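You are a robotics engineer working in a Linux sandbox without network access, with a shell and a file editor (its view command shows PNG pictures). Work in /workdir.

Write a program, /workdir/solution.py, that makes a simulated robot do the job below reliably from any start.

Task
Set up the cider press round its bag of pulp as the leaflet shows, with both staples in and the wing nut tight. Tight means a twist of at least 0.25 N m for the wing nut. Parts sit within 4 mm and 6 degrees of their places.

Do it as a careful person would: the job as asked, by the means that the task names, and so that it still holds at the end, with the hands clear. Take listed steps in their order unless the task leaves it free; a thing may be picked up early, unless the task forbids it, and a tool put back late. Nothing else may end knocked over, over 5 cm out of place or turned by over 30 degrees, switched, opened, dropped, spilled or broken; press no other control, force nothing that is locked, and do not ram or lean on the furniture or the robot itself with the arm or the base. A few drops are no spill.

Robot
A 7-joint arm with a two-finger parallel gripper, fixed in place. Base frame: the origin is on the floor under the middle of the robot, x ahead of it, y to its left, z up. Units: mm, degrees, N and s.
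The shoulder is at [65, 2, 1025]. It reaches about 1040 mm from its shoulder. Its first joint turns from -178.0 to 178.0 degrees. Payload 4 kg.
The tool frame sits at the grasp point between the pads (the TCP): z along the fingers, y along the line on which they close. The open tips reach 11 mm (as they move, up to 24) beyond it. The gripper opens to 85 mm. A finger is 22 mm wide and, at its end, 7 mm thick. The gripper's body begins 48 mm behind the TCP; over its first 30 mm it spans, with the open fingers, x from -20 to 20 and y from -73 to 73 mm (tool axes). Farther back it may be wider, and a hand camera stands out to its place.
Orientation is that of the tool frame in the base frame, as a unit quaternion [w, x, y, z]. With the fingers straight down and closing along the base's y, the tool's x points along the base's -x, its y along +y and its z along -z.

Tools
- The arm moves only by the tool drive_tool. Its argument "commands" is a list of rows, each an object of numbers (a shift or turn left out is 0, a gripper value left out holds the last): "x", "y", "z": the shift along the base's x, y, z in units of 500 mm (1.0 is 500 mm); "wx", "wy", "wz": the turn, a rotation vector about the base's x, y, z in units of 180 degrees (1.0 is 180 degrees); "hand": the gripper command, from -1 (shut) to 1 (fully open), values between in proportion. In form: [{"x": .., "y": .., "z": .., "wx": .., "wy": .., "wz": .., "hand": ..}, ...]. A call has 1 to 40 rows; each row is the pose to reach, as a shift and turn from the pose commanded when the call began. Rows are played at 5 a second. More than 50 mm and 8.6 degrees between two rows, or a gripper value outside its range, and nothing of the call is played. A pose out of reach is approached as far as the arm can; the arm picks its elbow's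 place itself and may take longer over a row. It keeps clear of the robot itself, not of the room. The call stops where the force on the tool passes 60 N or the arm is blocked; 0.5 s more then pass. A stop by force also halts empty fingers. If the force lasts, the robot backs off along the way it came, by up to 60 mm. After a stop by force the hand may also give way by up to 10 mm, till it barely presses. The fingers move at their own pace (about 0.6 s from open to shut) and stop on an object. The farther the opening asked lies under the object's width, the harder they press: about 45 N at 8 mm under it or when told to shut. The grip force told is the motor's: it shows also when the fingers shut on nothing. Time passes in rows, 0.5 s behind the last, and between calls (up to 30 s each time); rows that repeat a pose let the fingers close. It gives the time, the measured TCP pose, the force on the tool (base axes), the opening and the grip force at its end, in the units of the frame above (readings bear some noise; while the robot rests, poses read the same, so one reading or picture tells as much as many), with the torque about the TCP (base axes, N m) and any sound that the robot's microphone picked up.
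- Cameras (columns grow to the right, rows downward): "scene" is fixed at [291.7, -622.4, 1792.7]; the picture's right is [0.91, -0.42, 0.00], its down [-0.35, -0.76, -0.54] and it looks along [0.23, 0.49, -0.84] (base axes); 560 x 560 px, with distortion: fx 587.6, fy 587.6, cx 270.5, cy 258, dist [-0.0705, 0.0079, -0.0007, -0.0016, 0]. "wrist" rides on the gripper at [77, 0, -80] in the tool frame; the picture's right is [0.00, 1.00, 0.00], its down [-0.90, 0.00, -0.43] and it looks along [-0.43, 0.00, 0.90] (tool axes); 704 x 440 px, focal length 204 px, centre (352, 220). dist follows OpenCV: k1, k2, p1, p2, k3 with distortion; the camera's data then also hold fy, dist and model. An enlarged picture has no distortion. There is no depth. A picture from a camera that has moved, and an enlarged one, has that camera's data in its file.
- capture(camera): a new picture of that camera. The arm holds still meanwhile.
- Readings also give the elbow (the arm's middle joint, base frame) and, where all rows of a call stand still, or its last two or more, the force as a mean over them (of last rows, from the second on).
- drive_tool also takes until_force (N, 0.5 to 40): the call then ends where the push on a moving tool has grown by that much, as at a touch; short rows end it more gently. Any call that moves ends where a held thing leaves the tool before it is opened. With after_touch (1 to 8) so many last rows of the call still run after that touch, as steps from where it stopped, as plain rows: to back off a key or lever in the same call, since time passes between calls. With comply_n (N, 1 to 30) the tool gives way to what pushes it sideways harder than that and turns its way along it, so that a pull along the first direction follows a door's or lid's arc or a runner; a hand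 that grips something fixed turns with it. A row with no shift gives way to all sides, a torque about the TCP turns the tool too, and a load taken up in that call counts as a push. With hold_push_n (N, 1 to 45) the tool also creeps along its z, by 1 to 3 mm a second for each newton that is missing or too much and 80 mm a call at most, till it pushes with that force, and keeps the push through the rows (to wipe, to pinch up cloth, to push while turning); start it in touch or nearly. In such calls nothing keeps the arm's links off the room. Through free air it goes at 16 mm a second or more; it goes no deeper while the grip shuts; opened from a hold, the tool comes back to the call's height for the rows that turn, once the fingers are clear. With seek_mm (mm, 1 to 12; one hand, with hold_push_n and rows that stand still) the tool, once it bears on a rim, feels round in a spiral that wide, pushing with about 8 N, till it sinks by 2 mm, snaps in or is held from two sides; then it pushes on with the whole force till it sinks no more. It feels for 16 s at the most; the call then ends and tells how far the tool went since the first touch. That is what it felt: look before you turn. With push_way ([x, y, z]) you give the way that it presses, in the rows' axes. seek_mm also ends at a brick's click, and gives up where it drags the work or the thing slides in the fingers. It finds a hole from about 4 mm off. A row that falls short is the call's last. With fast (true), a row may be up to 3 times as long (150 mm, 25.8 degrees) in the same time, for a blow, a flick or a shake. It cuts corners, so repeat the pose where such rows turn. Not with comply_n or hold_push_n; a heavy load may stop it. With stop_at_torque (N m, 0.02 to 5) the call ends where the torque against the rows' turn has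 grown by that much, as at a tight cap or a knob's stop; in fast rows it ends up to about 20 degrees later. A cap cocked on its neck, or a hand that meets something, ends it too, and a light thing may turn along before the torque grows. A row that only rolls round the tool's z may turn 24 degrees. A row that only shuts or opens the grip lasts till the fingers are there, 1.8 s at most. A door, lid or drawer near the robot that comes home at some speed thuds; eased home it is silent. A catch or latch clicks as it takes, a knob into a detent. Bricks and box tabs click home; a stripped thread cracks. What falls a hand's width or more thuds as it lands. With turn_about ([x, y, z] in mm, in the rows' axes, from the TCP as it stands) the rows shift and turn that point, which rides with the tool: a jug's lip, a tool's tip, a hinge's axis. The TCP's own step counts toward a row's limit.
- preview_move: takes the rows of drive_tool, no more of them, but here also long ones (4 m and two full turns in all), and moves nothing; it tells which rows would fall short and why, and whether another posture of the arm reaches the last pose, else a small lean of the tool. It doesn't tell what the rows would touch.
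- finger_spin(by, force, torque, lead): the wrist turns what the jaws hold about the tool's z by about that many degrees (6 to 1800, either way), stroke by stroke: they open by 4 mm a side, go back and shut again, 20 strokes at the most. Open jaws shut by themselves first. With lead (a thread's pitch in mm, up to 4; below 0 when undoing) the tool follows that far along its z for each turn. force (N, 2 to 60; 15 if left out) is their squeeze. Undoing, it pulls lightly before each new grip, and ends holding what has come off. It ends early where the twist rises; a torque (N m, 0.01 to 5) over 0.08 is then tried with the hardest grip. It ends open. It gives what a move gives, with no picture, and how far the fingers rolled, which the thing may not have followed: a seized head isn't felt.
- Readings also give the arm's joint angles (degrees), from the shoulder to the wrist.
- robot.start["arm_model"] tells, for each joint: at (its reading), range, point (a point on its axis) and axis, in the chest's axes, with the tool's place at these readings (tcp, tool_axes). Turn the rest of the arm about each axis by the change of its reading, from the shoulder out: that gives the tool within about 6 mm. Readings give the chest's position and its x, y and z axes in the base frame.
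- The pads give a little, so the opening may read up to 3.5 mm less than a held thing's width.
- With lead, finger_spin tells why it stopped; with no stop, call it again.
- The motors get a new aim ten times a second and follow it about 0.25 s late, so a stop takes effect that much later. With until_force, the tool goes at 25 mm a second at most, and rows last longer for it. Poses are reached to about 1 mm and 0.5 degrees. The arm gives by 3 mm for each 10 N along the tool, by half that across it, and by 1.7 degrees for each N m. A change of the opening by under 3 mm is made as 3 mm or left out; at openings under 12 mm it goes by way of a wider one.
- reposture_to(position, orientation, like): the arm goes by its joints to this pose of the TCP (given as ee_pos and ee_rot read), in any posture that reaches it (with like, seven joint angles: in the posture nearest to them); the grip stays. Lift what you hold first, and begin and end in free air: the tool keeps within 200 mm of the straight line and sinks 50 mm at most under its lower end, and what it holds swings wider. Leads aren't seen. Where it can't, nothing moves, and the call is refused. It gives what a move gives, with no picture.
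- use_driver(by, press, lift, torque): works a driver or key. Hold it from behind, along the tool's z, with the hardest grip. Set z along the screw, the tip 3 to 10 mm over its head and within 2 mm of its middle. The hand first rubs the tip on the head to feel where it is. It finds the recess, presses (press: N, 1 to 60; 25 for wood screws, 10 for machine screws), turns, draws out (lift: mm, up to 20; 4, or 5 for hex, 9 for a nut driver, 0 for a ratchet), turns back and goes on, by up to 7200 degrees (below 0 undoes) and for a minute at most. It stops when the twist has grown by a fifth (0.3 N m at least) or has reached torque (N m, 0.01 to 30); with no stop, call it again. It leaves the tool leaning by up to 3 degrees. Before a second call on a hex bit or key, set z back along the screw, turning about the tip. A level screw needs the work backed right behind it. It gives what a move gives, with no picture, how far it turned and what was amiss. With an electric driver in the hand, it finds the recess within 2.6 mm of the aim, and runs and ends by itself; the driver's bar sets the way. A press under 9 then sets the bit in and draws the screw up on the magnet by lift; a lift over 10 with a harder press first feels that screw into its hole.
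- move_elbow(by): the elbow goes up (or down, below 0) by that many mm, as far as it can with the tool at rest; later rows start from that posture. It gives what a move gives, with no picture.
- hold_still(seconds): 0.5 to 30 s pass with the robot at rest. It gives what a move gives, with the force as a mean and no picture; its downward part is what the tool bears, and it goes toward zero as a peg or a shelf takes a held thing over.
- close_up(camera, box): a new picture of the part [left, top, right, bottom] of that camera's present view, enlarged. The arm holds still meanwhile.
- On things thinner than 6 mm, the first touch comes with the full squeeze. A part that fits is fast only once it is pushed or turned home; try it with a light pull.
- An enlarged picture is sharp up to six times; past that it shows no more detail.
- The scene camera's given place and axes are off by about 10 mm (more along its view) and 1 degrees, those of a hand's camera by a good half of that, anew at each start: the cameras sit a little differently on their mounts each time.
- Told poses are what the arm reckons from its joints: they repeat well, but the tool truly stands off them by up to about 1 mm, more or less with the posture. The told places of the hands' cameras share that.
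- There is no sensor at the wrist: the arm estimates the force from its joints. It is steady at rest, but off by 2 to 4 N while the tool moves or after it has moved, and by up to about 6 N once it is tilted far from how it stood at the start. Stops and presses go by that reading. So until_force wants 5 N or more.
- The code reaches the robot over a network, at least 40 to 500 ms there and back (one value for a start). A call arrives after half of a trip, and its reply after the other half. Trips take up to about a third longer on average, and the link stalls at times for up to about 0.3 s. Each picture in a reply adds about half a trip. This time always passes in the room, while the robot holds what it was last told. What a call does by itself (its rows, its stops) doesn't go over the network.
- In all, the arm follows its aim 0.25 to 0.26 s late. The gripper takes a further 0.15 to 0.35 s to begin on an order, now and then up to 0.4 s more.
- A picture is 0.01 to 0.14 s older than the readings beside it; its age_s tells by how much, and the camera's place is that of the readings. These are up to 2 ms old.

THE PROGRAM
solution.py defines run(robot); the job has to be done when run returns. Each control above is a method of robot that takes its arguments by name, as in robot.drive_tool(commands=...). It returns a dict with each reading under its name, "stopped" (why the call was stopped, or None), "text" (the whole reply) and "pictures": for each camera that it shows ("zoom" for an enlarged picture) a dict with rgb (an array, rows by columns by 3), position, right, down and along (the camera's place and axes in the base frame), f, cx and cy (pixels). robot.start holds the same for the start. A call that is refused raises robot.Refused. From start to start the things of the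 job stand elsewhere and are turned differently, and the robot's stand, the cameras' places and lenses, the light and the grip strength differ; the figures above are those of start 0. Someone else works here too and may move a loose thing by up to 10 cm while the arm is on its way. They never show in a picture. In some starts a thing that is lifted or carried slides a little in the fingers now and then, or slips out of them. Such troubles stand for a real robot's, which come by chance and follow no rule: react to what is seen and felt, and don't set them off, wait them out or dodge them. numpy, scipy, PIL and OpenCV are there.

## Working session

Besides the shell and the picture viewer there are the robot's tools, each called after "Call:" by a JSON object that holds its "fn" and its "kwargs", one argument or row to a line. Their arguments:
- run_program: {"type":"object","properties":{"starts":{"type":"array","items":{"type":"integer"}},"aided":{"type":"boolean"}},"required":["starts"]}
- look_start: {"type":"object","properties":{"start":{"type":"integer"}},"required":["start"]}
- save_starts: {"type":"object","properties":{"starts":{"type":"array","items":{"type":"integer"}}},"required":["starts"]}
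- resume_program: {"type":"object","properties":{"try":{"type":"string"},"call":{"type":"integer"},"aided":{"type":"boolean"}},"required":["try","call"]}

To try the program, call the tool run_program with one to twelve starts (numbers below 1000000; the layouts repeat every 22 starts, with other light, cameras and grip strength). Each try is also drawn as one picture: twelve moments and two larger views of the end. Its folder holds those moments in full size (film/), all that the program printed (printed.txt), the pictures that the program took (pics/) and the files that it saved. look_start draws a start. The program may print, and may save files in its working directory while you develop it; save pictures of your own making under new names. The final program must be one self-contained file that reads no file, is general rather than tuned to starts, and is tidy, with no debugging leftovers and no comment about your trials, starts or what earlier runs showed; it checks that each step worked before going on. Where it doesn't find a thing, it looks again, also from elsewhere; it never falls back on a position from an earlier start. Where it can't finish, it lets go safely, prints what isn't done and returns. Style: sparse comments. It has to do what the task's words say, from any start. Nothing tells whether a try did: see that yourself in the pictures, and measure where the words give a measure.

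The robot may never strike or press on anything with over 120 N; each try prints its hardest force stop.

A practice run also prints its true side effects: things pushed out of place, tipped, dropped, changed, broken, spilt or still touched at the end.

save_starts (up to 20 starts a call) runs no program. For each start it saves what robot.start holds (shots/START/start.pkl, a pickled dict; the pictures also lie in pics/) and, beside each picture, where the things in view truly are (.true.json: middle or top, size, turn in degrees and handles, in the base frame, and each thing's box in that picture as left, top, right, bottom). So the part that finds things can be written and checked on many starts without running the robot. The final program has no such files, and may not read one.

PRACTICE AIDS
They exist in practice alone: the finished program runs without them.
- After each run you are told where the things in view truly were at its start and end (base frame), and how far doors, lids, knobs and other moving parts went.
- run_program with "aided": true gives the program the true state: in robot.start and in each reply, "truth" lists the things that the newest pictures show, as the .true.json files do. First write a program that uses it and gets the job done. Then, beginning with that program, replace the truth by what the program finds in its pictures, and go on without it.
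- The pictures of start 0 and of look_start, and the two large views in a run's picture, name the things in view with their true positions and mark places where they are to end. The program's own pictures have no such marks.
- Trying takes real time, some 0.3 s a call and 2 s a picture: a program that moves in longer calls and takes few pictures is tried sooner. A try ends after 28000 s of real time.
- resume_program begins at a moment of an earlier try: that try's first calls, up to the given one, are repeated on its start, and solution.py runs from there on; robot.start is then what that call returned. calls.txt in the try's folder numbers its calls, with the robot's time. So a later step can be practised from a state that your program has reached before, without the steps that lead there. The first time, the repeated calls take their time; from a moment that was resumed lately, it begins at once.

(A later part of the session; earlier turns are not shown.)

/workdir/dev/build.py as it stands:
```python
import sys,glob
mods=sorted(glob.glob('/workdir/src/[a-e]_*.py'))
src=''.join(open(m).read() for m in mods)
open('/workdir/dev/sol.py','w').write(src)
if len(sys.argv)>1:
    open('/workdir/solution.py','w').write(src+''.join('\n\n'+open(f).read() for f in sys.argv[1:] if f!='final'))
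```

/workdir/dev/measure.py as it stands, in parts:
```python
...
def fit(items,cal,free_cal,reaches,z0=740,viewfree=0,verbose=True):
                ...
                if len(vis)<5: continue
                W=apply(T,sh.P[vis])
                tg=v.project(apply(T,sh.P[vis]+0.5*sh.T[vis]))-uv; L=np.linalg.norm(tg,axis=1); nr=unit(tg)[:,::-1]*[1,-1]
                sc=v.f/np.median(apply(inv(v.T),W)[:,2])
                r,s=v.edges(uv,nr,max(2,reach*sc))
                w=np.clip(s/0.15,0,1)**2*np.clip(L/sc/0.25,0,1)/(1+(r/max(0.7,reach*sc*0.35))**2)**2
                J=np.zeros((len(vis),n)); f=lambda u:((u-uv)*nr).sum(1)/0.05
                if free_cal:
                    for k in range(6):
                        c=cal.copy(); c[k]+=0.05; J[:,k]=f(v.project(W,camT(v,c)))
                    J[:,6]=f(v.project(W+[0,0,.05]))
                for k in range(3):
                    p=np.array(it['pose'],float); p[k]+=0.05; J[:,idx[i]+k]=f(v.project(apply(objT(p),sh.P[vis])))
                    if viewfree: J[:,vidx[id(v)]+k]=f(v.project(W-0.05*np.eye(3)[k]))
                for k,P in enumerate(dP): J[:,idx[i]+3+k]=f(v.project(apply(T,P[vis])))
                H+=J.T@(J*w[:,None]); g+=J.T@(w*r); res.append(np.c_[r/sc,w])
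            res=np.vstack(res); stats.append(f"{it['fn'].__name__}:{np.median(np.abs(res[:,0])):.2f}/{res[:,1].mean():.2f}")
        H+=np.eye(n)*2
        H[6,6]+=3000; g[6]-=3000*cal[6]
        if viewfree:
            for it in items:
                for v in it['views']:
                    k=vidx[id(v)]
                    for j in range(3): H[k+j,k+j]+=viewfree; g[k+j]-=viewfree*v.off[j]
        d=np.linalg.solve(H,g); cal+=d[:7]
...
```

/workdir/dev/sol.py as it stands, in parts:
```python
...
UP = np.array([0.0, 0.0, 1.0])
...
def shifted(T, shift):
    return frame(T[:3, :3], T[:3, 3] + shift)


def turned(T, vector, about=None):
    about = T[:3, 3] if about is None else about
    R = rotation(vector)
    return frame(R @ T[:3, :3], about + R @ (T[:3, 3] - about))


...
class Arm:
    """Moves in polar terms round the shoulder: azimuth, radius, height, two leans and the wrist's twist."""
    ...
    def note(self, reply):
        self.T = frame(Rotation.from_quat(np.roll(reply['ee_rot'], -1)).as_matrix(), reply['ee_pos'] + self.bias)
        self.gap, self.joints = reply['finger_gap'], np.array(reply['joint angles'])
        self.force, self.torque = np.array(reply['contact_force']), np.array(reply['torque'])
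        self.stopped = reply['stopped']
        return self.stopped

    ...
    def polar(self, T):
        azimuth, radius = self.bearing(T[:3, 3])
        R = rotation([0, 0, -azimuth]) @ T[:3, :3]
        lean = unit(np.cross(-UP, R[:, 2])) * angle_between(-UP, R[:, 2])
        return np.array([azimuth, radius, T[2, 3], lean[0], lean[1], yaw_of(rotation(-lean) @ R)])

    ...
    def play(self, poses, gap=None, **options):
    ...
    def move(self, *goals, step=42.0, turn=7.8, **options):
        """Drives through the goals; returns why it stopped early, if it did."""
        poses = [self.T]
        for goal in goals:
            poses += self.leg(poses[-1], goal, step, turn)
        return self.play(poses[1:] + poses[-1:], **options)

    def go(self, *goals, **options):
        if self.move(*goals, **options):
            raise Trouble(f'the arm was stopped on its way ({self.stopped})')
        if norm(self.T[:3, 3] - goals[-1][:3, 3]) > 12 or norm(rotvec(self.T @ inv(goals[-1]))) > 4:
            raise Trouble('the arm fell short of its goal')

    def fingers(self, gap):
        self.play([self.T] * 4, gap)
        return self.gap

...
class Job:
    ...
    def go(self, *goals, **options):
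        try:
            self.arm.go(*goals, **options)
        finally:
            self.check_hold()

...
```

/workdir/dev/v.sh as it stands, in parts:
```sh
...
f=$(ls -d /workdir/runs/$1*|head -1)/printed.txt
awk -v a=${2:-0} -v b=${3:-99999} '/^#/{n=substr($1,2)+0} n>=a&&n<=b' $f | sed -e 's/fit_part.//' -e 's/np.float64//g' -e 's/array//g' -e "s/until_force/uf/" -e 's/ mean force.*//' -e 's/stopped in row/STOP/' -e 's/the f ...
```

```bash
cd /workdir/dev; grep -n "" ../runs/012_start1/printed.txt | sed -n '343,372p;536,625p' | sed -e 's/fit_part.//' -e 's/  */ /g' | cut -c1-230
```

```text
343:#204 t513 take/go/go n7 p[598.6 334. 825. ] F[-1.2 -0.1 0.1] M[0.0, -0.19, -0.34] gap 24.0 gf 39.8 q[ 39 56 16 59 -15 67 -49] 
344:#205 t518 set_in_place/bring/travel/go/go n19 p[ 481.8 25.9 1022.7] F[-0.3 1.1 -1.2] M[0.0, 0.21, -0.01] gap 24.0 gf 40.0 q[16 17 17 91 -5 73 2] mean force: [-0.38, 0.67, -1.32]
345:#206 pic65 set_in_place/bring/inspect_hold
346: fit plain block 0.84 moved [-0. -0.5 1. ] [-0.3 -0.6 0.2] at [514. 26.7 999.2] yaw 179.5 tilt 1.1
347:#207 t520 set_in_place/bring/go/go n2 p[ 482.5 25.7 1023.5] F[-0.9 1.6 -0.6] M[-0.18, 0.07, -0.06] gap 24.0 gf 39.6 q[16 16 17 92 -6 72 3] 
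348:#208 t524 set_in_place/bring/ease n13 {'until_force': 8} p[482.2 25.4 948.1] F[-1.5 0.8 0.9] M[-0.04, -0.12, 0.13] gap 24.0 gf 39.7 q[ 15 21 16 100 -7 59 4] 
349:#209 pic66 set_in_place/bring/inspect_hold
350: fit plain block 0.83 moved [-0. -0. -0.1] [ 0.1 -0.1 -0.1] at [514.9 27. 925.1] yaw -180.0 tilt 0.4
351: drift [ 0. 0.3 -0.4]
352:#210 t527 set_in_place/ease n12 {'until_force': 7} p[481.6 25.3 939. ] F[-0.7 0.7 1. ] M[0.03, 0.07, 0.07] gap 24.0 gf 40.0 q[ 15 21 16 102 -7 57 4] stopped in row 9: the force on the tool changed by as much as was asked; the 
353:!! TROUBLE the plain block did not go down into its place
354:#211 t530 back_off n9 p[ 482.2 25.3 1008.8] F[-0.6 1.2 -1. ] M[-0.02, -0.1, -0.22] gap 24.0 gf 39.5 q[15 17 16 94 -5 69 2] 
355:#212 t531 set_in_place/bring/travel/go/go n4 p[ 481.7 26.1 1023.2] F[-0.5 1.2 0.1] M[0.02, -0.08, -0.15] gap 24.0 gf 40.0 q[15 17 16 91 -5 72 2] mean force: [-0.61, 1.16, 0.25]
356:#213 pic67 set_in_place/bring/inspect_hold
357: fit plain block 0.86 moved [ 0. -0.1 0.2] [-0. -0.1 -0.1] at [514.1 27.3 999.7] yaw -179.9 tilt 0.8
358:#214 t533 set_in_place/bring/go/go n2 p[ 482.3 25.2 1023.8] F[-1.7 0.9 -0.4] M[-0.01, -0.23, -0.14] gap 24.0 gf 39.8 q[15 16 16 92 -5 71 2] 
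359:#215 t537 set_in_place/bring/ease n13 {'until_force': 8} p[482. 25.2 948.7] F[ 0.2 0.5 -0.2] M[0.03, 0.11, 0.05] gap 24.0 gf 39.6 q[ 14 20 15 101 -6 58 4] 
360:#216 pic68 set_in_place/bring/inspect_hold
361: fit plain block 0.84 moved [-0.1 -0. -0.2] [ 0.3 -0. -0. ] at [514.5 26.4 925.8] yaw -179.8 tilt 0.3
362: drift [-0.2 -0.1 -0.5]
363:#217 t540 set_in_place/ease n12 {'until_force': 7} p[481.7 26.3 938. ] F[-1.1 0.8 1.8] M[-0.13, -0.03, 0.03] gap 24.0 gf 40.1 q[ 14 21 15 102 -7 56 4] stopped in row 9: the force on the tool changed by as much as was asked; th
364:!! TROUBLE the plain block did not go down into its place
365:#218 t543 back_off n9 p[ 482. 25.9 1007.8] F[-0.6 0.7 -0.4] M[-0.08, -0.02, -0.24] gap 24.0 gf 39.9 q[15 17 15 94 -5 69 2] 
366:#219 t548 put_down/set_aside/travel/go/go n35 p[ 573.4 -130.6 1022.9] F[ 0. 1. -0.6] M[-0.15, 0.29, -0.1] gap 0.0 gf 31.0 q[ 9 36 45 68 -24 86 -101] stopped in row 20: the held thing left the tool; the commanded pose is now th
367:!! TROUBLE the arm was stopped on its way (stopped in row 20: the held thing left the tool; the commanded pose is now the measured one)
368:!! TROUBLE the plain block left the fingers
369:#220 t550 back_off n4 p[ 573.4 -130.8 1022.8] F[-0.1 1.1 -0.7] M[-0.16, 0.28, -0.11] gap 42.2 gf 0.1 q[ 9 36 45 68 -24 86 -100] mean force: [-0.01, 0.96, -0.65]
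370:#221 t555 part/search_round/look_down/travel/go/go n21 p[ 505.1 -113.7 1052.1] F[ 0.2 0.9 -0.2] M[0.01, -0.03, -0.08] gap 42.2 gf 0.0 q[ 0 17 20 86 -7 72 6] mean force: [-0.12, 0.79, -0.16]
371:#222 pic69 search_round/look_down
372: fit pressure plate 0.72 moved [ 0.1 -0. -0. ] [-0. -0. 0.] at [ 727. -224.5 751.4] yaw 6.8 tilt 0.0
536:#331 t798 set_in_place/bring/go/go n2 p[ 513.9 49.6 1019.7] F[ 0.8 1.1 -0.5] M[0.0, 0.19, -0.18] gap 32.0 gf 39.4 q[11 21 8 86 -3 73 -3] 
537:#332 t800 set_in_place/bring/ease n6 {'until_force': 8} p[ 513.5 50.2 1002.8] F[-1. 0. -1.6] M[0.09, -0.04, 0.03] gap 32.0 gf 39.9 q[11 22 8 88 -3 70 -3] 
538:#333 pic100 set_in_place/bring/inspect_hold
539: fit wing nut 0.93 moved [ 0.4 -0.1 -0.3] [ 0.3 0.2 -0. ] at [514.7 51.3 990.4] yaw -0.4 tilt 0.5
540: drift [-0.3 0.1 -0.5]
541:#334 t805 set_in_place/ease n19 {'until_force': 6} p[513.8 50. 986.7] F[-0.6 0.7 -0.9] M[0.05, -0.09, 0.03] gap 32.0 gf 39.4 q[12 22 8 89 -3 68 -3] stopped in row 14: the force on the tool changed by as much as was asked; the 
542:stroke -5.60526024426331 84.3947397557367 [514.1 51. 987.1]
543:#335 t809 set_in_place/screw_nut n17 {'hold_push_n': 6, 'stop_at_torque': 0.4} p[514.7 50.6 986.4] F[-0.5 1.1 4.6] M[0.06, 0.01, 0.02] gap 32.0 gf 40.0 q[ 24 24 26 89 -10 70 -80] 
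544:#336 t811 set_in_place/screw_nut n4 p[514.7 50.6 986.5] F[-0.2 -0.4 -0.6] M[0.12, -0.08, -0.03] gap 50.6 gf 0.0 q[ 24 24 26 89 -10 70 -80] mean force: [-0.37, -0.34, -0.56]
545:#337 t818 set_in_place/screw_nut/go n30 p[ 514.1 50.2 1024.5] F[-1. -0.5 -0.7] M[0.19, -0.19, -0.15] gap 50.6 gf 0.1 q[ -2 22 -12 84 4 74 86] 
546:#338 t821 set_in_place/screw_nut/ease n10 {'until_force': 8} p[513.9 50.3 986.8] F[-0.8 0.8 -0.1] M[-0.07, -0.06, -0.03] gap 50.6 gf 0.1 q[ -2 24 -12 88 4 68 86] 
547:#339 t823 set_in_place/screw_nut n4 p[514.7 50.4 987.1] F[1.7 1.3 0.5] M[-0.1, -0.06, -0.07] gap 32.0 gf 39.5 q[ -2 24 -12 88 4 68 86] mean force: [0.67, 1.12, 0.26]
548:stroke 90.20273044703241 180.20273044703242 [515. 51.4 987.5]
549:#340 t831 set_in_place/screw_nut n29 {'hold_push_n': 6, 'stop_at_torque': 0.4} p[514.6 49.5 986. ] F[ 1.1 -1.2 7.2] M[-0.08, 0.1, 0.03] gap 32.0 gf 39.5 q[ 25 24 27 89 -11 69 -80] 
550:#341 t834 set_in_place/screw_nut n4 p[514.6 49.5 986. ] F[-0.3 0.1 -0.2] M[-0.06, 0.03, 0.0] gap 50.6 gf 0.1 q[ 25 24 27 89 -11 69 -80] mean force: [-0.02, 0.07, -0.05]
551:#342 t841 set_in_place/screw_nut/go n33 p[ 514.8 49.8 1024.7] F[-0.6 1.5 -1.1] M[-0.12, -0.05, -0.13] gap 50.6 gf 0.1 q[ -2 22 -11 83 4 75 87] 
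552:#343 t844 set_in_place/screw_nut/ease n10 {'until_force': 8} p[514.3 50.1 985.6] F[ 0.5 0. -0.5] M[0.12, 0.16, 0.01] gap 50.6 gf 0.0 q[ -2 24 -11 88 4 68 86] 
553:#344 t846 set_in_place/screw_nut n4 p[514.7 50.1 985.8] F[ 1.7 0.3 -0.1] M[0.06, 0.1, 0.01] gap 32.0 gf 40.0 q[ -2 24 -11 88 4 68 86] mean force: [1.2, 0.18, -0.18]
554:stroke 89.9164463101751 179.9164463101751 [515. 51.1 986.2]
555:#345 t853 set_in_place/screw_nut n29 {'hold_push_n': 6, 'stop_at_torque': 0.4} p[514.8 49.9 984.9] F[ 0.5 -0.7 6.3] M[-0.06, 0.06, 0.09] gap 32.0 gf 40.0 q[ 25 24 27 90 -11 69 -80] 
556:#346 t855 set_in_place/screw_nut n4 p[514.8 49.9 984.9] F[-0.8 1.3 1.1] M[-0.06, -0.07, 0.04] gap 50.6 gf 0.0 q[ 25 24 27 90 -11 69 -80] mean force: [-0.57, 1.07, 1.18]
557:#347 t863 set_in_place/screw_nut/go n33 p[ 513.9 50.4 1023.5] F[ 0.2 2.3 -0.6] M[-0.16, 0.03, -0.09] gap 50.6 gf 0.1 q[ -1 22 -10 84 4 75 87] 
558:#348 t866 set_in_place/screw_nut/ease n10 {'until_force': 8} p[514.9 49.7 984.6] F[1.1 0.7 0.7] M[0.06, 0.2, 0.01] gap 50.6 gf 0.1 q[ -2 24 -11 88 4 68 87] 
559:#349 t868 set_in_place/screw_nut n4 p[515. 49.6 984.2] F[-0.5 -0.5 0.8] M[0.2, -0.03, -0.08] gap 32.0 gf 39.1 q[ -2 24 -10 88 4 69 87] mean force: [-0.02, -0.25, 0.85]
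560:stroke 90.14457389609028 180.14457389609026 [515.3 50.6 984.6]
561:#350 t875 set_in_place/screw_nut n29 {'hold_push_n': 6, 'stop_at_torque': 0.4} p[514.8 50.2 983.4] F[-0.3 3. 5.6] M[-0.12, 0.14, -0.03] gap 32.0 gf 39.6 q[ 26 24 28 90 -11 69 -79] 
562:#351 t877 set_in_place/screw_nut n4 p[514.8 50.3 983.5] F[1.1 1.6 0.2] M[-0.09, 0.05, -0.08] gap 50.6 gf 0.1 q[ 26 24 28 90 -11 69 -79] mean force: [1.2, 1.71, 0.33]
563:#352 t884 set_in_place/screw_nut/go n30 p[ 515.2 49.7 1022. ] F[-2. 0.4 -0.4] M[0.11, -0.27, -0.12] gap 50.6 gf 0.1 q[ -1 22 -10 83 3 75 87] 
564:#353 t887 set_in_place/screw_nut/ease n10 {'until_force': 8} p[514.6 49.7 983.7] F[-0.5 1.2 0.4] M[-0.13, -0.01, 0.11] gap 50.6 gf 0.1 q[ -1 24 -10 88 4 68 87] 
565:#354 t889 set_in_place/screw_nut n4 p[514.7 49.7 984. ] F[0.2 0.6 3.3] M[-0.07, 0.08, 0.11] gap 32.0 gf 39.9 q[ -1 24 -10 88 4 68 87] mean force: [-0.05, 0.75, 2.25]
566:stroke 89.9661866756936 179.96618667569362 [515. 50.7 984.4]
567:#355 t896 set_in_place/screw_nut n29 {'hold_push_n': 6, 'stop_at_torque': 0.4} p[514.6 50. 982.8] F[-0.8 1. 6.6] M[0.0, 0.06, 0.07] gap 32.0 gf 39.7 q[ 26 24 28 90 -12 69 -79] 
568:#356 t898 set_in_place/screw_nut n4 p[514.6 50. 982.9] F[-0.4 0.4 0.4] M[0.0, -0.01, 0.02] gap 50.6 gf 0.0 q[ 26 24 28 90 -11 69 -79] mean force: [-0.33, 0.48, 0.52]
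569:#357 t905 set_in_place/screw_nut/go n30 p[ 514.5 50.2 1022.5] F[ 0.1 0.3 -1.1] M[0.16, -0.04, -0.16] gap 50.6 gf 0.0 q[ -1 22 -10 84 3 75 87] 
570:#358 t908 set_in_place/screw_nut/ease n10 {'until_force': 8} p[515.1 50.1 982.4] F[-0.2 1. 1.2] M[-0.11, -0.1, -0.01] gap 50.6 gf 0.1 q[ -1 24 -10 88 3 68 87] 
571:#359 t910 set_in_place/screw_nut n4 p[514.8 50. 982.5] F[-0.1 1.1 1.3] M[-0.09, -0.09, -0.01] gap 32.0 gf 39.3 q[ -1 24 -10 88 3 68 87] mean force: [-0.25, 1.18, 1.38]
572:stroke 89.93027380615274 179.93027380615274 [515.1 51. 982.9]
573:#360 t917 set_in_place/screw_nut n29 {'hold_push_n': 6, 'stop_at_torque': 0.4} p[514.8 49.8 981.4] F[-2.5 2.4 7.9] M[-0.33, -0.1, 0.14] gap 32.0 gf 38.4 q[ 26 25 29 90 -12 69 -79] 
574:#361 t919 set_in_place/screw_nut n4 p[514.8 49.8 981.4] F[-1.4 2. 0.4] M[-0.27, -0.22, 0.09] gap 50.6 gf 0.0 q[ 26 25 29 90 -12 69 -79] mean force: [-1.16, 2.06, 0.4]
575:#362 t927 set_in_place/screw_nut/go n33 p[ 514.1 49.9 1019.9] F[-0.8 0. -0.7] M[0.25, -0.23, -0.1] gap 50.6 gf 0.0 q[-1 22 -9 84 3 74 88] 
576:#363 t930 set_in_place/screw_nut/ease n10 {'until_force': 8} p[515.7 49.7 981.1] F[ 1.1 1.4 -1.2] M[-0.2, 0.21, 0.07] gap 50.6 gf 0.1 q[ -1 24 -10 89 3 68 88] 
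577:#364 t932 set_in_place/screw_nut n4 p[514.7 49.6 981.4] F[-1.3 -0.5 -0.4] M[-0.08, 0.42, 0.02] gap 32.0 gf 39.3 q[ -1 24 -10 89 3 68 88] mean force: [-0.57, 0.14, -0.48]
578:stroke 90.62568328471039 180.6256832847104 [515. 50.6 981.8]
579:#365 t938 set_in_place/screw_nut n29 {'hold_push_n': 6, 'stop_at_torque': 0.4} p[514.6 50.2 980.5] F[-0.6 3.4 5.5] M[-0.33, 0.43, 0.12] gap 32.0 gf 39.6 q[ 27 25 29 90 -12 68 -79] 
580:#366 t941 set_in_place/screw_nut n4 p[514.6 50.2 980.5] F[ 2.2 2.4 -0.3] M[-0.31, 0.34, 0.09] gap 50.6 gf 0.1 q[ 27 25 29 90 -12 68 -79] mean force: [1.99, 2.38, -0.21]
581:#367 t948 set_in_place/screw_nut/go n33 p[ 515.5 49.9 1019.3] F[-0.3 -0.4 -1.4] M[0.08, -0.07, -0.21] gap 50.6 gf 0.1 q[-1 22 -9 84 3 74 88] 
582:#368 t951 set_in_place/screw_nut/ease n10 {'until_force': 8} p[514.5 50.1 979.9] F[-0.5 1.1 0.2] M[-0.15, -0.2, 0.05] gap 50.6 gf 0.1 q[-1 24 -9 89 3 67 88] 
583:#369 t953 set_in_place/screw_nut n4 p[514.5 50.1 980.2] F[-0.4 0.8 0.5] M[-0.11, -0.13, 0.07] gap 32.0 gf 39.5 q[-1 24 -9 89 3 68 88] mean force: [-0.4, 0.99, 0.45]
584:stroke 90.07545701053802 180.075457010538 [514.8 51.1 980.6]
585:#370 t960 set_in_place/screw_nut n29 {'hold_push_n': 6, 'stop_at_torque': 0.4} p[514.7 49.8 979.5] F[-2.1 0. 7. ] M[-0.13, -0.07, 0.02] gap 32.0 gf 39.8 q[ 27 25 30 90 -12 68 -79] 
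586:#371 t962 set_in_place/screw_nut n4 p[514.8 49.8 979.5] F[-0.8 2. 1.5] M[-0.15, -0.17, -0.01] gap 50.6 gf 0.1 q[ 27 25 30 90 -12 68 -79] mean force: [-0.91, 1.82, 1.53]
587:#372 t970 set_in_place/screw_nut/go n33 p[ 514.4 50.5 1018.3] F[-0.6 0.2 0. ] M[0.1, -0.12, -0.2] gap 50.6 gf 0.1 q[-1 22 -9 84 2 74 88] 
588:#373 t973 set_in_place/screw_nut/ease n10 {'until_force': 8} p[514.5 49.6 980.1] F[-0.5 0.8 0.7] M[-0.06, -0.07, -0.12] gap 50.6 gf 0.0 q[ 0 24 -7 89 2 68 88] 
589:#374 t975 set_in_place/screw_nut n4 p[515. 49.6 979.6] F[0.7 0.8 1.1] M[-0.07, 0.01, -0.08] gap 32.0 gf 39.9 q[ 0 24 -7 89 2 68 88] mean force: [0.9, 1.07, 0.96]
590:stroke 89.8209397139912 179.8209397139912 [515.3 50.6 980. ]
591:#375 t982 set_in_place/screw_nut n29 {'hold_push_n': 6, 'stop_at_torque': 0.4} p[514.7 50. 978.5] F[-2.9 2.6 7. ] M[-0.17, -0.08, 0.06] gap 32.0 gf 40.1 q[ 28 25 31 90 -12 68 -78] 
592:#376 t985 set_in_place/screw_nut n4 p[514.8 50. 978.5] F[-1.2 1.2 0.5] M[-0.13, -0.16, 0.01] gap 50.6 gf 0.0 q[ 28 25 31 90 -12 68 -78] mean force: [-1.18, 1.26, 0.65]
593:#377 t992 set_in_place/screw_nut/go n33 p[ 514.7 49.3 1017. ] F[ 0. 0.3 -0.2] M[0.12, 0.04, -0.08] gap 50.6 gf 0.1 q[ 0 22 -7 84 2 74 88] 
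594:#378 t995 set_in_place/screw_nut/ease n10 {'until_force': 8} p[514.4 49.8 978.7] F[ 0. -0.3 1.4] M[0.08, -0.04, 0.01] gap 50.6 gf 0.2 q[ 2 24 -5 89 1 68 90] 
595:#379 t997 set_in_place/screw_nut n4 p[514.7 50.7 978.4] F[-0.3 -0.1 2. ] M[0.02, -0.1, -0.09] gap 32.0 gf 39.5 q[ 2 24 -5 89 1 68 90] mean force: [-0.21, -0.28, 1.76]
596:stroke 90.41292618169892 180.41292618169894 [515. 51.7 978.8]
597:#380 t1005 set_in_place/screw_nut n29 {'hold_push_n': 6, 'stop_at_torque': 0.4} p[514.6 49.1 977.2] F[-1. -1. 3.7] M[0.1, -0.3, 0.01] gap 32.0 gf 39.9 q[ 30 25 34 91 -13 68 -77] 
598:#381 t1007 set_in_place/screw_nut n4 p[514.6 49.1 977.2] F[-1. 0.3 -0.2] M[0.07, -0.09, 0.0] gap 50.6 gf 0.0 q[ 30 25 33 91 -13 68 -77] mean force: [-0.85, 0.24, -0.09]
599:#382 t1015 set_in_place/screw_nut/go n33 p[ 514.7 50.3 1016.6] F[-0.6 0.8 -1.2] M[0.07, -0.07, -0.03] gap 50.6 gf 0.1 q[ 3 22 -4 84 0 74 90] 
600:#383 t1018 set_in_place/screw_nut/ease n10 {'until_force': 8} p[514.3 49.5 976.9] F[-0.7 0. -2.1] M[0.15, -0.09, -0.12] gap 50.6 gf 0.1 q[ 2 24 -4 89 0 67 90] 
601:#384 t1020 set_in_place/screw_nut n4 p[514.8 49.6 976.9] F[ 0.8 -0.4 -0.5] M[0.2, 0.09, -0.12] gap 32.0 gf 39.6 q[ 2 24 -4 89 0 67 90] mean force: [0.03, -0.32, -1.24]
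602:stroke 90.38922576478029 180.3892257647803 [515.1 50.6 977.3]
603:#385 t1026 set_in_place/screw_nut n29 {'hold_push_n': 6, 'stop_at_torque': 0.4} p[514.5 50.1 975.7] F[0.6 3. 7.6] M[-0.07, 0.03, 0.03] gap 32.0 gf 40.1 q[ 30 25 35 91 -14 68 -76] 
604:#386 t1029 set_in_place/screw_nut n4 p[514.5 50.1 975.8] F[0.6 0.8 0.9] M[-0.04, 0.07, -0.02] gap 50.6 gf 0.1 q[ 30 25 35 91 -14 68 -77] mean force: [0.76, 0.85, 0.95]
605:#387 t1036 set_in_place/screw_nut/go n30 p[ 514.2 49.6 1014.7] F[-1.3 1.6 -0.1] M[-0.18, -0.15, -0.05] gap 50.6 gf 0.1 q[ 3 22 -3 85 0 74 90] 
606:#388 t1038 set_in_place/screw_nut/ease n10 {'until_force': 8} p[514.3 49.5 975.2] F[-0.5 0.9 0.7] M[-0.05, 0.01, 0.08] gap 50.6 gf 0.0 q[ 3 24 -3 90 0 67 90] 
607:#389 t1041 set_in_place/screw_nut n4 p[514.8 49.6 975.2] F[-1.7 1.8 1.2] M[-0.26, 0.09, 0.04] gap 32.0 gf 39.6 q[ 3 24 -3 89 0 67 90] mean force: [-1.82, 1.66, 1.34]
608:stroke 90.065440953151 180.06544095315098 [515.1 50.6 975.6]
609:#390 t1047 set_in_place/screw_nut n29 {'hold_push_n': 6, 'stop_at_torque': 0.4} p[514.6 50.1 973.9] F[-3.2 0.1 6.2] M[0.12, -0.15, 0.04] gap 32.0 gf 40.1 q[ 31 26 36 91 -15 67 -77] 
610:#391 t1050 set_in_place/screw_nut n4 p[514.6 50.1 974. ] F[-1.1 0.3 -0.3] M[0.03, -0.24, 0.01] gap 50.6 gf 0.1 q[ 31 26 36 91 -14 67 -77] mean force: [-0.96, 0.25, -0.4]
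611:#392 t1056 set_in_place/screw_nut/go n30 p[ 515. 50.1 1012.6] F[-0.6 -1.1 -0.3] M[0.25, -0.1, -0.12] gap 50.6 gf 0.0 q[ 4 23 -2 84 0 74 90] 
612:#393 t1059 set_in_place/screw_nut/ease n10 {'until_force': 8} p[514.3 49.9 973.9] F[-1.5 0.9 0.6] M[-0.07, -0.23, 0.03] gap 50.6 gf 0.1 q[ 4 24 -2 90 0 67 90] 
613:#394 t1061 set_in_place/screw_nut n4 p[514.7 49.9 974.1] F[0.1 0.6 0.1] M[0.02, -0.58, 0.02] gap 32.0 gf 39.9 q[ 4 24 -2 90 0 67 90] mean force: [-0.54, 0.66, 0.47]
614:#395 t1063 set_in_place/screw_nut/release n4 p[514.2 49.9 973.6] F[-0.8 -0.3 0.1] M[0.14, -0.18, -0.04] gap 39.0 gf 0.0 q[ 4 24 -2 90 0 66 90] mean force: [-0.36, 0.02, 0.01]
615:#396 t1066 art/set_in_place/screw_nut/release/go/go n7 p[514. 50.1 999. ] F[-0.7 -0.2 -1.6] M[0.08, -0.14, -0.24] gap 39.0 gf 0.1 q[ 3 23 -3 87 0 71 90] 
616:#397 t1068 art/set_in_place/screw_nut/release/go/go n5 p[ 514.2 50.4 1059.4] F[-0.5 -0.8 0.5] M[0.23, -0.14, -0.26] gap 39.0 gf 0.1 q[ 3 21 -3 79 0 81 90] 
617:mount [-4.2 -3.8 4.3] [ 0.7 -0.2 0.3] press (array([514.4, 50.7, 740.4]), np.float64(-0.04118801792847035)) cpu 36
618:.
```

```bash
cd /workdir/dev; tail -5 ../runs/012_start1/calls.txt; ls ../runs/012_start1; cat > x_nut.py <<'EOF'
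def run(robot):
    np.set_printoptions(suppress=True, precision=2, linewidth=200)
    arm = Arm.__new__(Arm); arm.robot = robot; arm.bias = np.zeros(3)
    arm.shoulder = np.array([65., 2, 1025]); arm.upper, arm.fore, arm.hand = 400, 400, 280; arm.reach = 790
    arm.note(robot.start)
    def p(tag):
        print(tag, arm.T[:3, 3], round(arm.polar(arm.T)[5], 1), 'F', arm.force, 'M', arm.torque, arm.gap, (arm.stopped or '')[:100])
    p('start')
    for stroke in range(10):
        twist = arm.polar(arm.T)[5]
        by = twist + 90
        stopped = arm.move(turned(arm.T, -by / 2 * UP), turned(arm.T, -by * UP), hold_push_n=6, stop_at_torque=0.3)
        p('stroke')
        if stopped:
            r = robot.hold_still(seconds=2); arm.note(r); p('still'); print(r['text'][-400:])
            for k in range(8):
                arm.play([turned(arm.T, -a * UP) for a in (1, 2, 3, 4, 4, 4)]); p('more')
                r = robot.hold_still(seconds=1); arm.note(r); p('still')
                if abs(arm.torque[2]) > 0.7: break
            break
        T = arm.T
        arm.fingers(50)
        back = shifted(T, 42 * UP)
        arm.go(back, turned(back, 90 * UP), turned(back, 180 * UP))
        arm.move(turned(T, 180 * UP), step=6, until_force=8)
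        arm.fingers(0)
    arm.fingers(50); p('open')
    arm.go(shifted(arm.T, 80 * UP))
EOF
python3 build.py x_nut.py
```

```text
393 1059.4 s drive_tool
394 1061.4 s drive_tool
395 1063.4 s drive_tool
396 1065.7 s drive_tool
397 1067.5 s drive_tool
calls.txt
film
film.png
log.pkl
pics
printed.txt
solution.py
```

Call:
{"fn": "resume_program", "kwargs": {
  "try": "012_start1",
  "call": 394
}}

```text
start 1: the program ran to its end; ended at 1107 s after 20 calls; force stops 0; side effects: none; picture: runs/013_start1/film.png
truly, at the start (base frame, mm): basket half middle [627.0, -72.0, 791.0], turned 83.0 degrees; locking staple middle [397.0, -130.0, 772.0], turned -90.0 degrees; half lid middle [413.0, -253.0, 757.0], turned 170.0 degrees; notched block middle [528.0, 492.0, 753.0], turned -14.0 degrees; plain block middle [628.0, 320.0, 752.0], turned 155.0 degrees; basket half middle [582.0, 192.0, 791.0], turned 66.0 degrees; locking staple middle [397.0, 230.0, 772.0], turned -90.0 degrees; half lid middle [671.0, -410.0, 757.0], turned 0.0 degrees; notched block middle [343.0, 170.0, 753.0], turned 92.0 degrees; plain block middle [581.0, 410.0, 752.0], turned -158.0 degrees; pressure plate middle [728.0, -225.0, 751.0], turned 143.0 degrees; wing nut middle [465.0, -429.0, 758.0], turned -163.0 degrees
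truly, at the end (base frame, mm): basket half middle [515.0, 90.0, 823.0], turned 90.0 degrees; locking staple middle [606.0, 49.0, 870.0], turned 92.0 degrees; half lid middle [516.0, 11.0, 879.0], turned -90.0 degrees; notched block middle [543.0, 49.0, 891.0], turned 90.0 degrees; plain block middle [515.0, 26.0, 910.0], turned 0.0 degrees; basket half middle [515.0, 9.0, 823.0], turned -90.0 degrees; locking staple middle [425.0, 50.0, 870.0], turned -88.0 degrees; half lid middle [515.0, 88.0, 879.0], turned 89.0 degrees; notched block middle [488.0, 51.0, 891.0], turned -89.0 degrees; plain block middle [515.0, 74.0, 910.0], turned -180.0 degrees; pressure plate middle [516.0, 50.0, 933.0], turned 158.0 degrees; wing nut middle [515.0, 50.0, 962.0], turned 134.0 degrees; leaflet middle [837.0, 269.0, 873.0], turned -100.0 degrees
start [514.7  50.1 974.2] 90.1 F [0.1 0.6 0.1] M [ 0.02 -0.58  0.02] 32.0 
stroke [514.4  50.4 972.8] -65.6 F [-0.6  0.8  0.3] M [-0.01 -0.27 -0.4 ] 29.4 stopped in row 26: the torque grew by the amount asked; the commanded pose is now the measured one
still [514.4  50.3 972.8] -65.4 F [-1.4 -0.6 -0.1] M [ 0.23 -0.78 -0.05] 29.4 
time: 1070.5
ee_pos: [514.4, 50.3, 972.8]
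ee_rot: [0.005, 0.869, -0.494, 0.011]
contact_force: [-1.4, -0.6, -0.1]
mean force: [-1.14, 0.23, 0.48]
torque: [0.23, -0.78, -0.05]
finger_gap: 29.4
gripper_force: 39.8
joint angles: [27.9, 24.8, 30.7, 91.7, -12.3, 66.3, -54.0]
elbow: [222.0, 79.0, 1405.2]
chest position: [-0.1, -0.0, 1024.8]
chest axes: [[1.0, 0.0, 0.0], [0.0, 1.0, 0.0], [0.0, 0.0, 1.0]]
more [514.4  50.6 972.8] -68.0 F [-0.9  0.6  0.1] M [-0.02 -0.1   0.56] 29.4 
still [514.4  50.6 972.8] -68.3 F [-0.9  1.1 -1.5] M [-0.02 -0.64  0.3 ] 29.4 
more [514.4  50.7 972.7] -71.8 F [-0.3  1.1  0. ] M [-0.1   0.27  0.52] 29.4 
still [514.4  50.7 972.6] -72.2 F [-1.1  1.2  1. ] M [-0.11  0.28  0.43] 29.4 
more [514.3  50.8 972.2] -75.8 F [-1.   2.  -0.5] M [-0.18 -0.14  0.72] 30.1 
still [514.3  50.8 972.2] -76.2 F [-1.3  2.3  0.2] M [-0.09  0.01  0.47] 30.1 
more [514.6  50.4 972.3] -80.1 F [-0.8  0.2 -1.5] M [-0.14 -0.53  0.44] 30.7 
still [514.6  50.4 972.2] -80.5 F [ 0.3 -0.3 -1.6] M [-0.17 -0.1   0.33] 30.7 
more [514.4  51.1 972.2] -83.9 F [-0.7  0.6  0.7] M [-0.03 -0.35  0.5 ] 31.4 
still [514.4  51.  972.1] -84.2 F [-0.6  3.1  0.9] M [0.07 0.21 0.4 ] 31.4 
more [514.7  50.1 972. ] -88.1 F [-1.  -1.  -0.5] M [ 0.07 -0.36  0.37] 31.7 
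still [514.7  50.2 971.9] -88.4 F [-0.7 -0.9  1.1] M [0.01 0.22 0.23] 31.7 
more [514.7  50.7 972. ] -92.2 F [-0.2  1.1  0. ] M [-0.05 -0.07  0.3 ] 31.7 
still [514.7  50.6 972.2] -92.5 F [2.  0.6 0. ] M [-0.04  0.13  0.19] 32.0 
more [514.7  50.2 972.3] -95.7 F [-0.4 -0.3 -1.1] M [-0.01  0.34  0.59] 32.0 
still [514.7  50.2 972.4] -96.0 F [-2.2 -0.3 -1.1] M [-0.17 -0.6   0.45] 32.0 
open [514.7  50.2 972.3] -97.1 F [-0.4 -0.2  0.1] M [ 0.08 -0.02 -0.07] 50.6
```

```bash
cd /workdir/dev; python3 - <<'EOF'
s=open('x_nut.py').read()
a=s.index("            r = robot.hold_still(seconds=2)"); b=s.index("            break\n        T = arm.T")
s=s[:a]+'''            for k in range(6):
                arm.play([turned(arm.T, -a * UP) for a in np.arange(1, 41) * 1.2], stop_at_torque=(0.6, 0.6, 0.4, 0.4, 0.4, 0.4)[k]); p('more')
                m = []
                for _ in range(4):
                    r = robot.hold_still(seconds=0.5); arm.note(r); m.append(arm.torque[2])
                print('   still', m, [l for l in r['text'].split('\\n') if 'sound' in l or 'heard' in l])
                if np.mean(m) > 1.3: break
'''+s[b:]
open('x_nut.py','w').write(s)
EOF
python3 build.py x_nut.py
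```

```text
(no output)
```

Call:
{"fn": "resume_program", "kwargs": {
  "try": "012_start1",
  "call": 394
}}

```text
start 1: the program ran to its end; ended at 1112 s after 33 calls; force stops 0; side effects: none; picture: runs/014_start1/film.png
truly, at the start (base frame, mm): basket half middle [627.0, -72.0, 791.0], turned 83.0 degrees; locking staple middle [397.0, -130.0, 772.0], turned -90.0 degrees; half lid middle [413.0, -253.0, 757.0], turned 170.0 degrees; notched block middle [528.0, 492.0, 753.0], turned -14.0 degrees; plain block middle [628.0, 320.0, 752.0], turned 155.0 degrees; basket half middle [582.0, 192.0, 791.0], turned 66.0 degrees; locking staple middle [397.0, 230.0, 772.0], turned -90.0 degrees; half lid middle [671.0, -410.0, 757.0], turned 0.0 degrees; notched block middle [343.0, 170.0, 753.0], turned 92.0 degrees; plain block middle [581.0, 410.0, 752.0], turned -158.0 degrees; pressure plate middle [728.0, -225.0, 751.0], turned 143.0 degrees; wing nut middle [465.0, -429.0, 758.0], turned -163.0 degrees
truly, at the end (base frame, mm): basket half middle [515.0, 90.0, 823.0], turned 90.0 degrees; locking staple middle [606.0, 49.0, 870.0], turned 92.0 degrees; half lid middle [516.0, 11.0, 879.0], turned -90.0 degrees; notched block middle [543.0, 49.0, 891.0], turned 90.0 degrees; plain block middle [515.0, 26.0, 910.0], turned 0.0 degrees; basket half middle [515.0, 9.0, 823.0], turned -90.0 degrees; locking staple middle [425.0, 50.0, 870.0], turned -88.0 degrees; half lid middle [515.0, 89.0, 879.0], turned 89.0 degrees; notched block middle [488.0, 50.0, 891.0], turned -89.0 degrees; plain block middle [515.0, 74.0, 910.0], turned -179.0 degrees; pressure plate middle [516.0, 50.0, 933.0], turned 158.0 degrees;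 wing nut middle [515.0, 50.0, 962.0], turned 140.0 degrees; leaflet middle [837.0, 269.0, 873.0], turned -100.0 degrees
start [514.7  50.1 974.2] 90.1 F [0.1 0.6 0.1] M [ 0.02 -0.58  0.02] 32.0 
stroke [514.7  49.8 972.8] -65.6 F [-1.   0.8  1. ] M [-0.03 -0.22 -0.36] 29.4 stopped in row 26: the torque grew by the amount asked; the commanded pose is now the measured one
more [514.7  50.  972.8] -67.8 F [-0.6  1.8  1.9] M [-0.16  0.15 -0.29] 29.4 stopped in row 4: the torque grew by the amount asked; the commanded pose is now the measured one
   still [np.float64(-0.06), np.float64(-0.16), np.float64(0.04), np.float64(-0.06)] []
more [514.7  50.  972.8] -68.2 F [-0.4  1.1 -0.4] M [ 0.03 -0.45 -0.04] 29.4 stopped in row 3: the torque grew by the amount asked; the commanded pose is now the measured one
   still [np.float64(-0.09), np.float64(-0.11), np.float64(-0.05), np.float64(-0.07)] []
more [514.7  50.  972.7] -68.5 F [-0.2  0.4  0.5] M [ 0.01 -0.39 -0.25] 29.4 stopped in row 3: the torque grew by the amount asked; the commanded pose is now the measured one
   still [np.float64(-0.14), np.float64(-0.2), np.float64(-0.01), np.float64(0.07)] []
more [514.7  50.  972.6] -68.7 F [-0.1  0.4  2. ] M [-0.05  0.39 -0.15] 29.4 stopped in row 3: the torque grew by the amount asked; the commanded pose is now the measured one
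   still [np.float64(-0.1), np.float64(0.05), np.float64(-0.02), np.float64(-0.04)] []
more [514.7  50.  972.6] -68.9 F [-0.5  0.  -0.1] M [ 0.2  -0.56 -0.04] 29.4 stopped in row 3: the torque grew by the amount asked; the commanded pose is now the measured one
   still [np.float64(0.04), np.float64(0.09), np.float64(0.06), np.float64(0.12)] []
more [514.7  50.  972.5] -69.3 F [-1.3  0.5  0.1] M [ 0.15 -0.68  0.02] 29.4 stopped in row 3: the torque grew by the amount asked; the commanded pose is now the measured one
   still [np.float64(0.05), np.float64(-0.01), np.float64(-0.01), np.float64(-0.02)] []
open [514.7  50.  972.4] -69.0 F [-1.7  0.4  0.1] M [ 0.07 -0.27  0.01] 49.9
```

```bash
cd /workdir/dev; python3 - <<'EOF'
s=open('x_nut.py').read()
a=s.index("            for k in range(6):"); b=s.index("            break\n        T = arm.T")
s=s[:a]+'''            for k in range(22):
                arm.play([turned(arm.T, -a * UP) for a in (1, 2, 3, 3, 3)]); m = [float(arm.torque[2])]
                for _ in range(3):
                    r = robot.hold_still(seconds=0.5); arm.note(r); m.append(float(arm.torque[2]))
                print(round(arm.polar(arm.T)[5], 1), arm.gap, m, arm.stopped or '', [l for l in r['text'].split('\\n') if 'sound' in l or 'heard' in l] or '')
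                if np.mean(m[1:]) > 1.2: break
'''+s[b:]
open('x_nut.py','w').write(s)
EOF
python3 build.py x_nut.py
```

```text
(no output)
```

Call:
{"fn": "resume_program", "kwargs": {
  "try": "012_start1",
  "call": 394
}}

```text
start 1: the program ran to its end; ended at 1177 s after 75 calls; force stops 0; side effects: none; picture: runs/015_start1/film.png
truly, at the start (base frame, mm): basket half middle [627.0, -72.0, 791.0], turned 83.0 degrees; locking staple middle [397.0, -130.0, 772.0], turned -90.0 degrees; half lid middle [413.0, -253.0, 757.0], turned 170.0 degrees; notched block middle [528.0, 492.0, 753.0], turned -14.0 degrees; plain block middle [628.0, 320.0, 752.0], turned 155.0 degrees; basket half middle [582.0, 192.0, 791.0], turned 66.0 degrees; locking staple middle [397.0, 230.0, 772.0], turned -90.0 degrees; half lid middle [671.0, -410.0, 757.0], turned 0.0 degrees; notched block middle [343.0, 170.0, 753.0], turned 92.0 degrees; plain block middle [581.0, 410.0, 752.0], turned -158.0 degrees; pressure plate middle [728.0, -225.0, 751.0], turned 143.0 degrees; wing nut middle [465.0, -429.0, 758.0], turned -163.0 degrees
truly, at the end (base frame, mm): basket half middle [515.0, 90.0, 823.0], turned 90.0 degrees; locking staple middle [606.0, 49.0, 870.0], turned 92.0 degrees; half lid middle [516.0, 11.0, 879.0], turned -90.0 degrees; notched block middle [543.0, 49.0, 891.0], turned 88.0 degrees; plain block middle [515.0, 26.0, 910.0], turned -1.0 degrees; basket half middle [515.0, 9.0, 823.0], turned -90.0 degrees; locking staple middle [425.0, 50.0, 870.0], turned -88.0 degrees; half lid middle [516.0, 88.0, 879.0], turned 89.0 degrees; notched block middle [488.0, 51.0, 891.0], turned -90.0 degrees; plain block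 middle [516.0, 74.0, 910.0], turned 179.0 degrees; pressure plate middle [516.0, 50.0, 933.0], turned 156.0 degrees; wing nut middle [515.0, 50.0, 962.0], turned 113.0 degrees; leaflet middle [837.0, 269.0, 873.0], turned -100.0 degrees
start [514.7  50.1 974.2] 90.1 F [0.1 0.6 0.1] M [ 0.02 -0.58  0.02] 32.0 
stroke [514.7  49.8 972.8] -65.6 F [-1.   0.8  1. ] M [-0.03 -0.22 -0.36] 29.4 stopped in row 26: the torque grew by the amount asked; the commanded pose is now the measured one
-67.7 29.4 [0.51, 0.38, 0.26, 0.27]  
-70.5 29.4 [0.58, 0.32, 0.28, 0.34]  
-73.7 29.4 [0.5, 0.37, 0.2, 0.46]  
-76.8 30.4 [0.69, 0.54, 0.5, 0.46]  
-79.6 30.7 [0.53, 0.33, 0.35, 0.36]  
-82.5 30.7 [0.4, 0.34, 0.23, 0.26]  
-85.7 31.4 [0.44, 0.35, 0.35, 0.23]  
-88.5 31.7 [0.47, 0.29, 0.17, 0.19]  
-91.8 31.7 [0.25, 0.18, 0.15, 0.11]  
-95.0 32.0 [0.21, 0.15, 0.01, -0.02]  
-97.2 32.0 [0.65, 0.54, 0.59, 0.28]  
-99.9 32.0 [0.89, 0.62, 0.36, 0.41]  
-102.8 32.0 [0.97, 0.68, 0.79, 0.79]  
-105.8 32.0 [0.83, 1.09, 0.58, 0.66]  
-108.7 32.0 [1.34, 1.26, 1.02, 0.87]  
-111.5 32.0 [1.46, 1.02, 0.87, 0.77]  
-114.3 32.0 [1.21, 1.3, 0.76, 0.73]  
-117.3 32.3 [1.99, 1.56, 1.4, 0.99]  
open [514.8  50.1 972.5] -119.4 F [-0.7  0.8 -0.9] M [ 0.05 -0.06 -0.15] 50.9
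```

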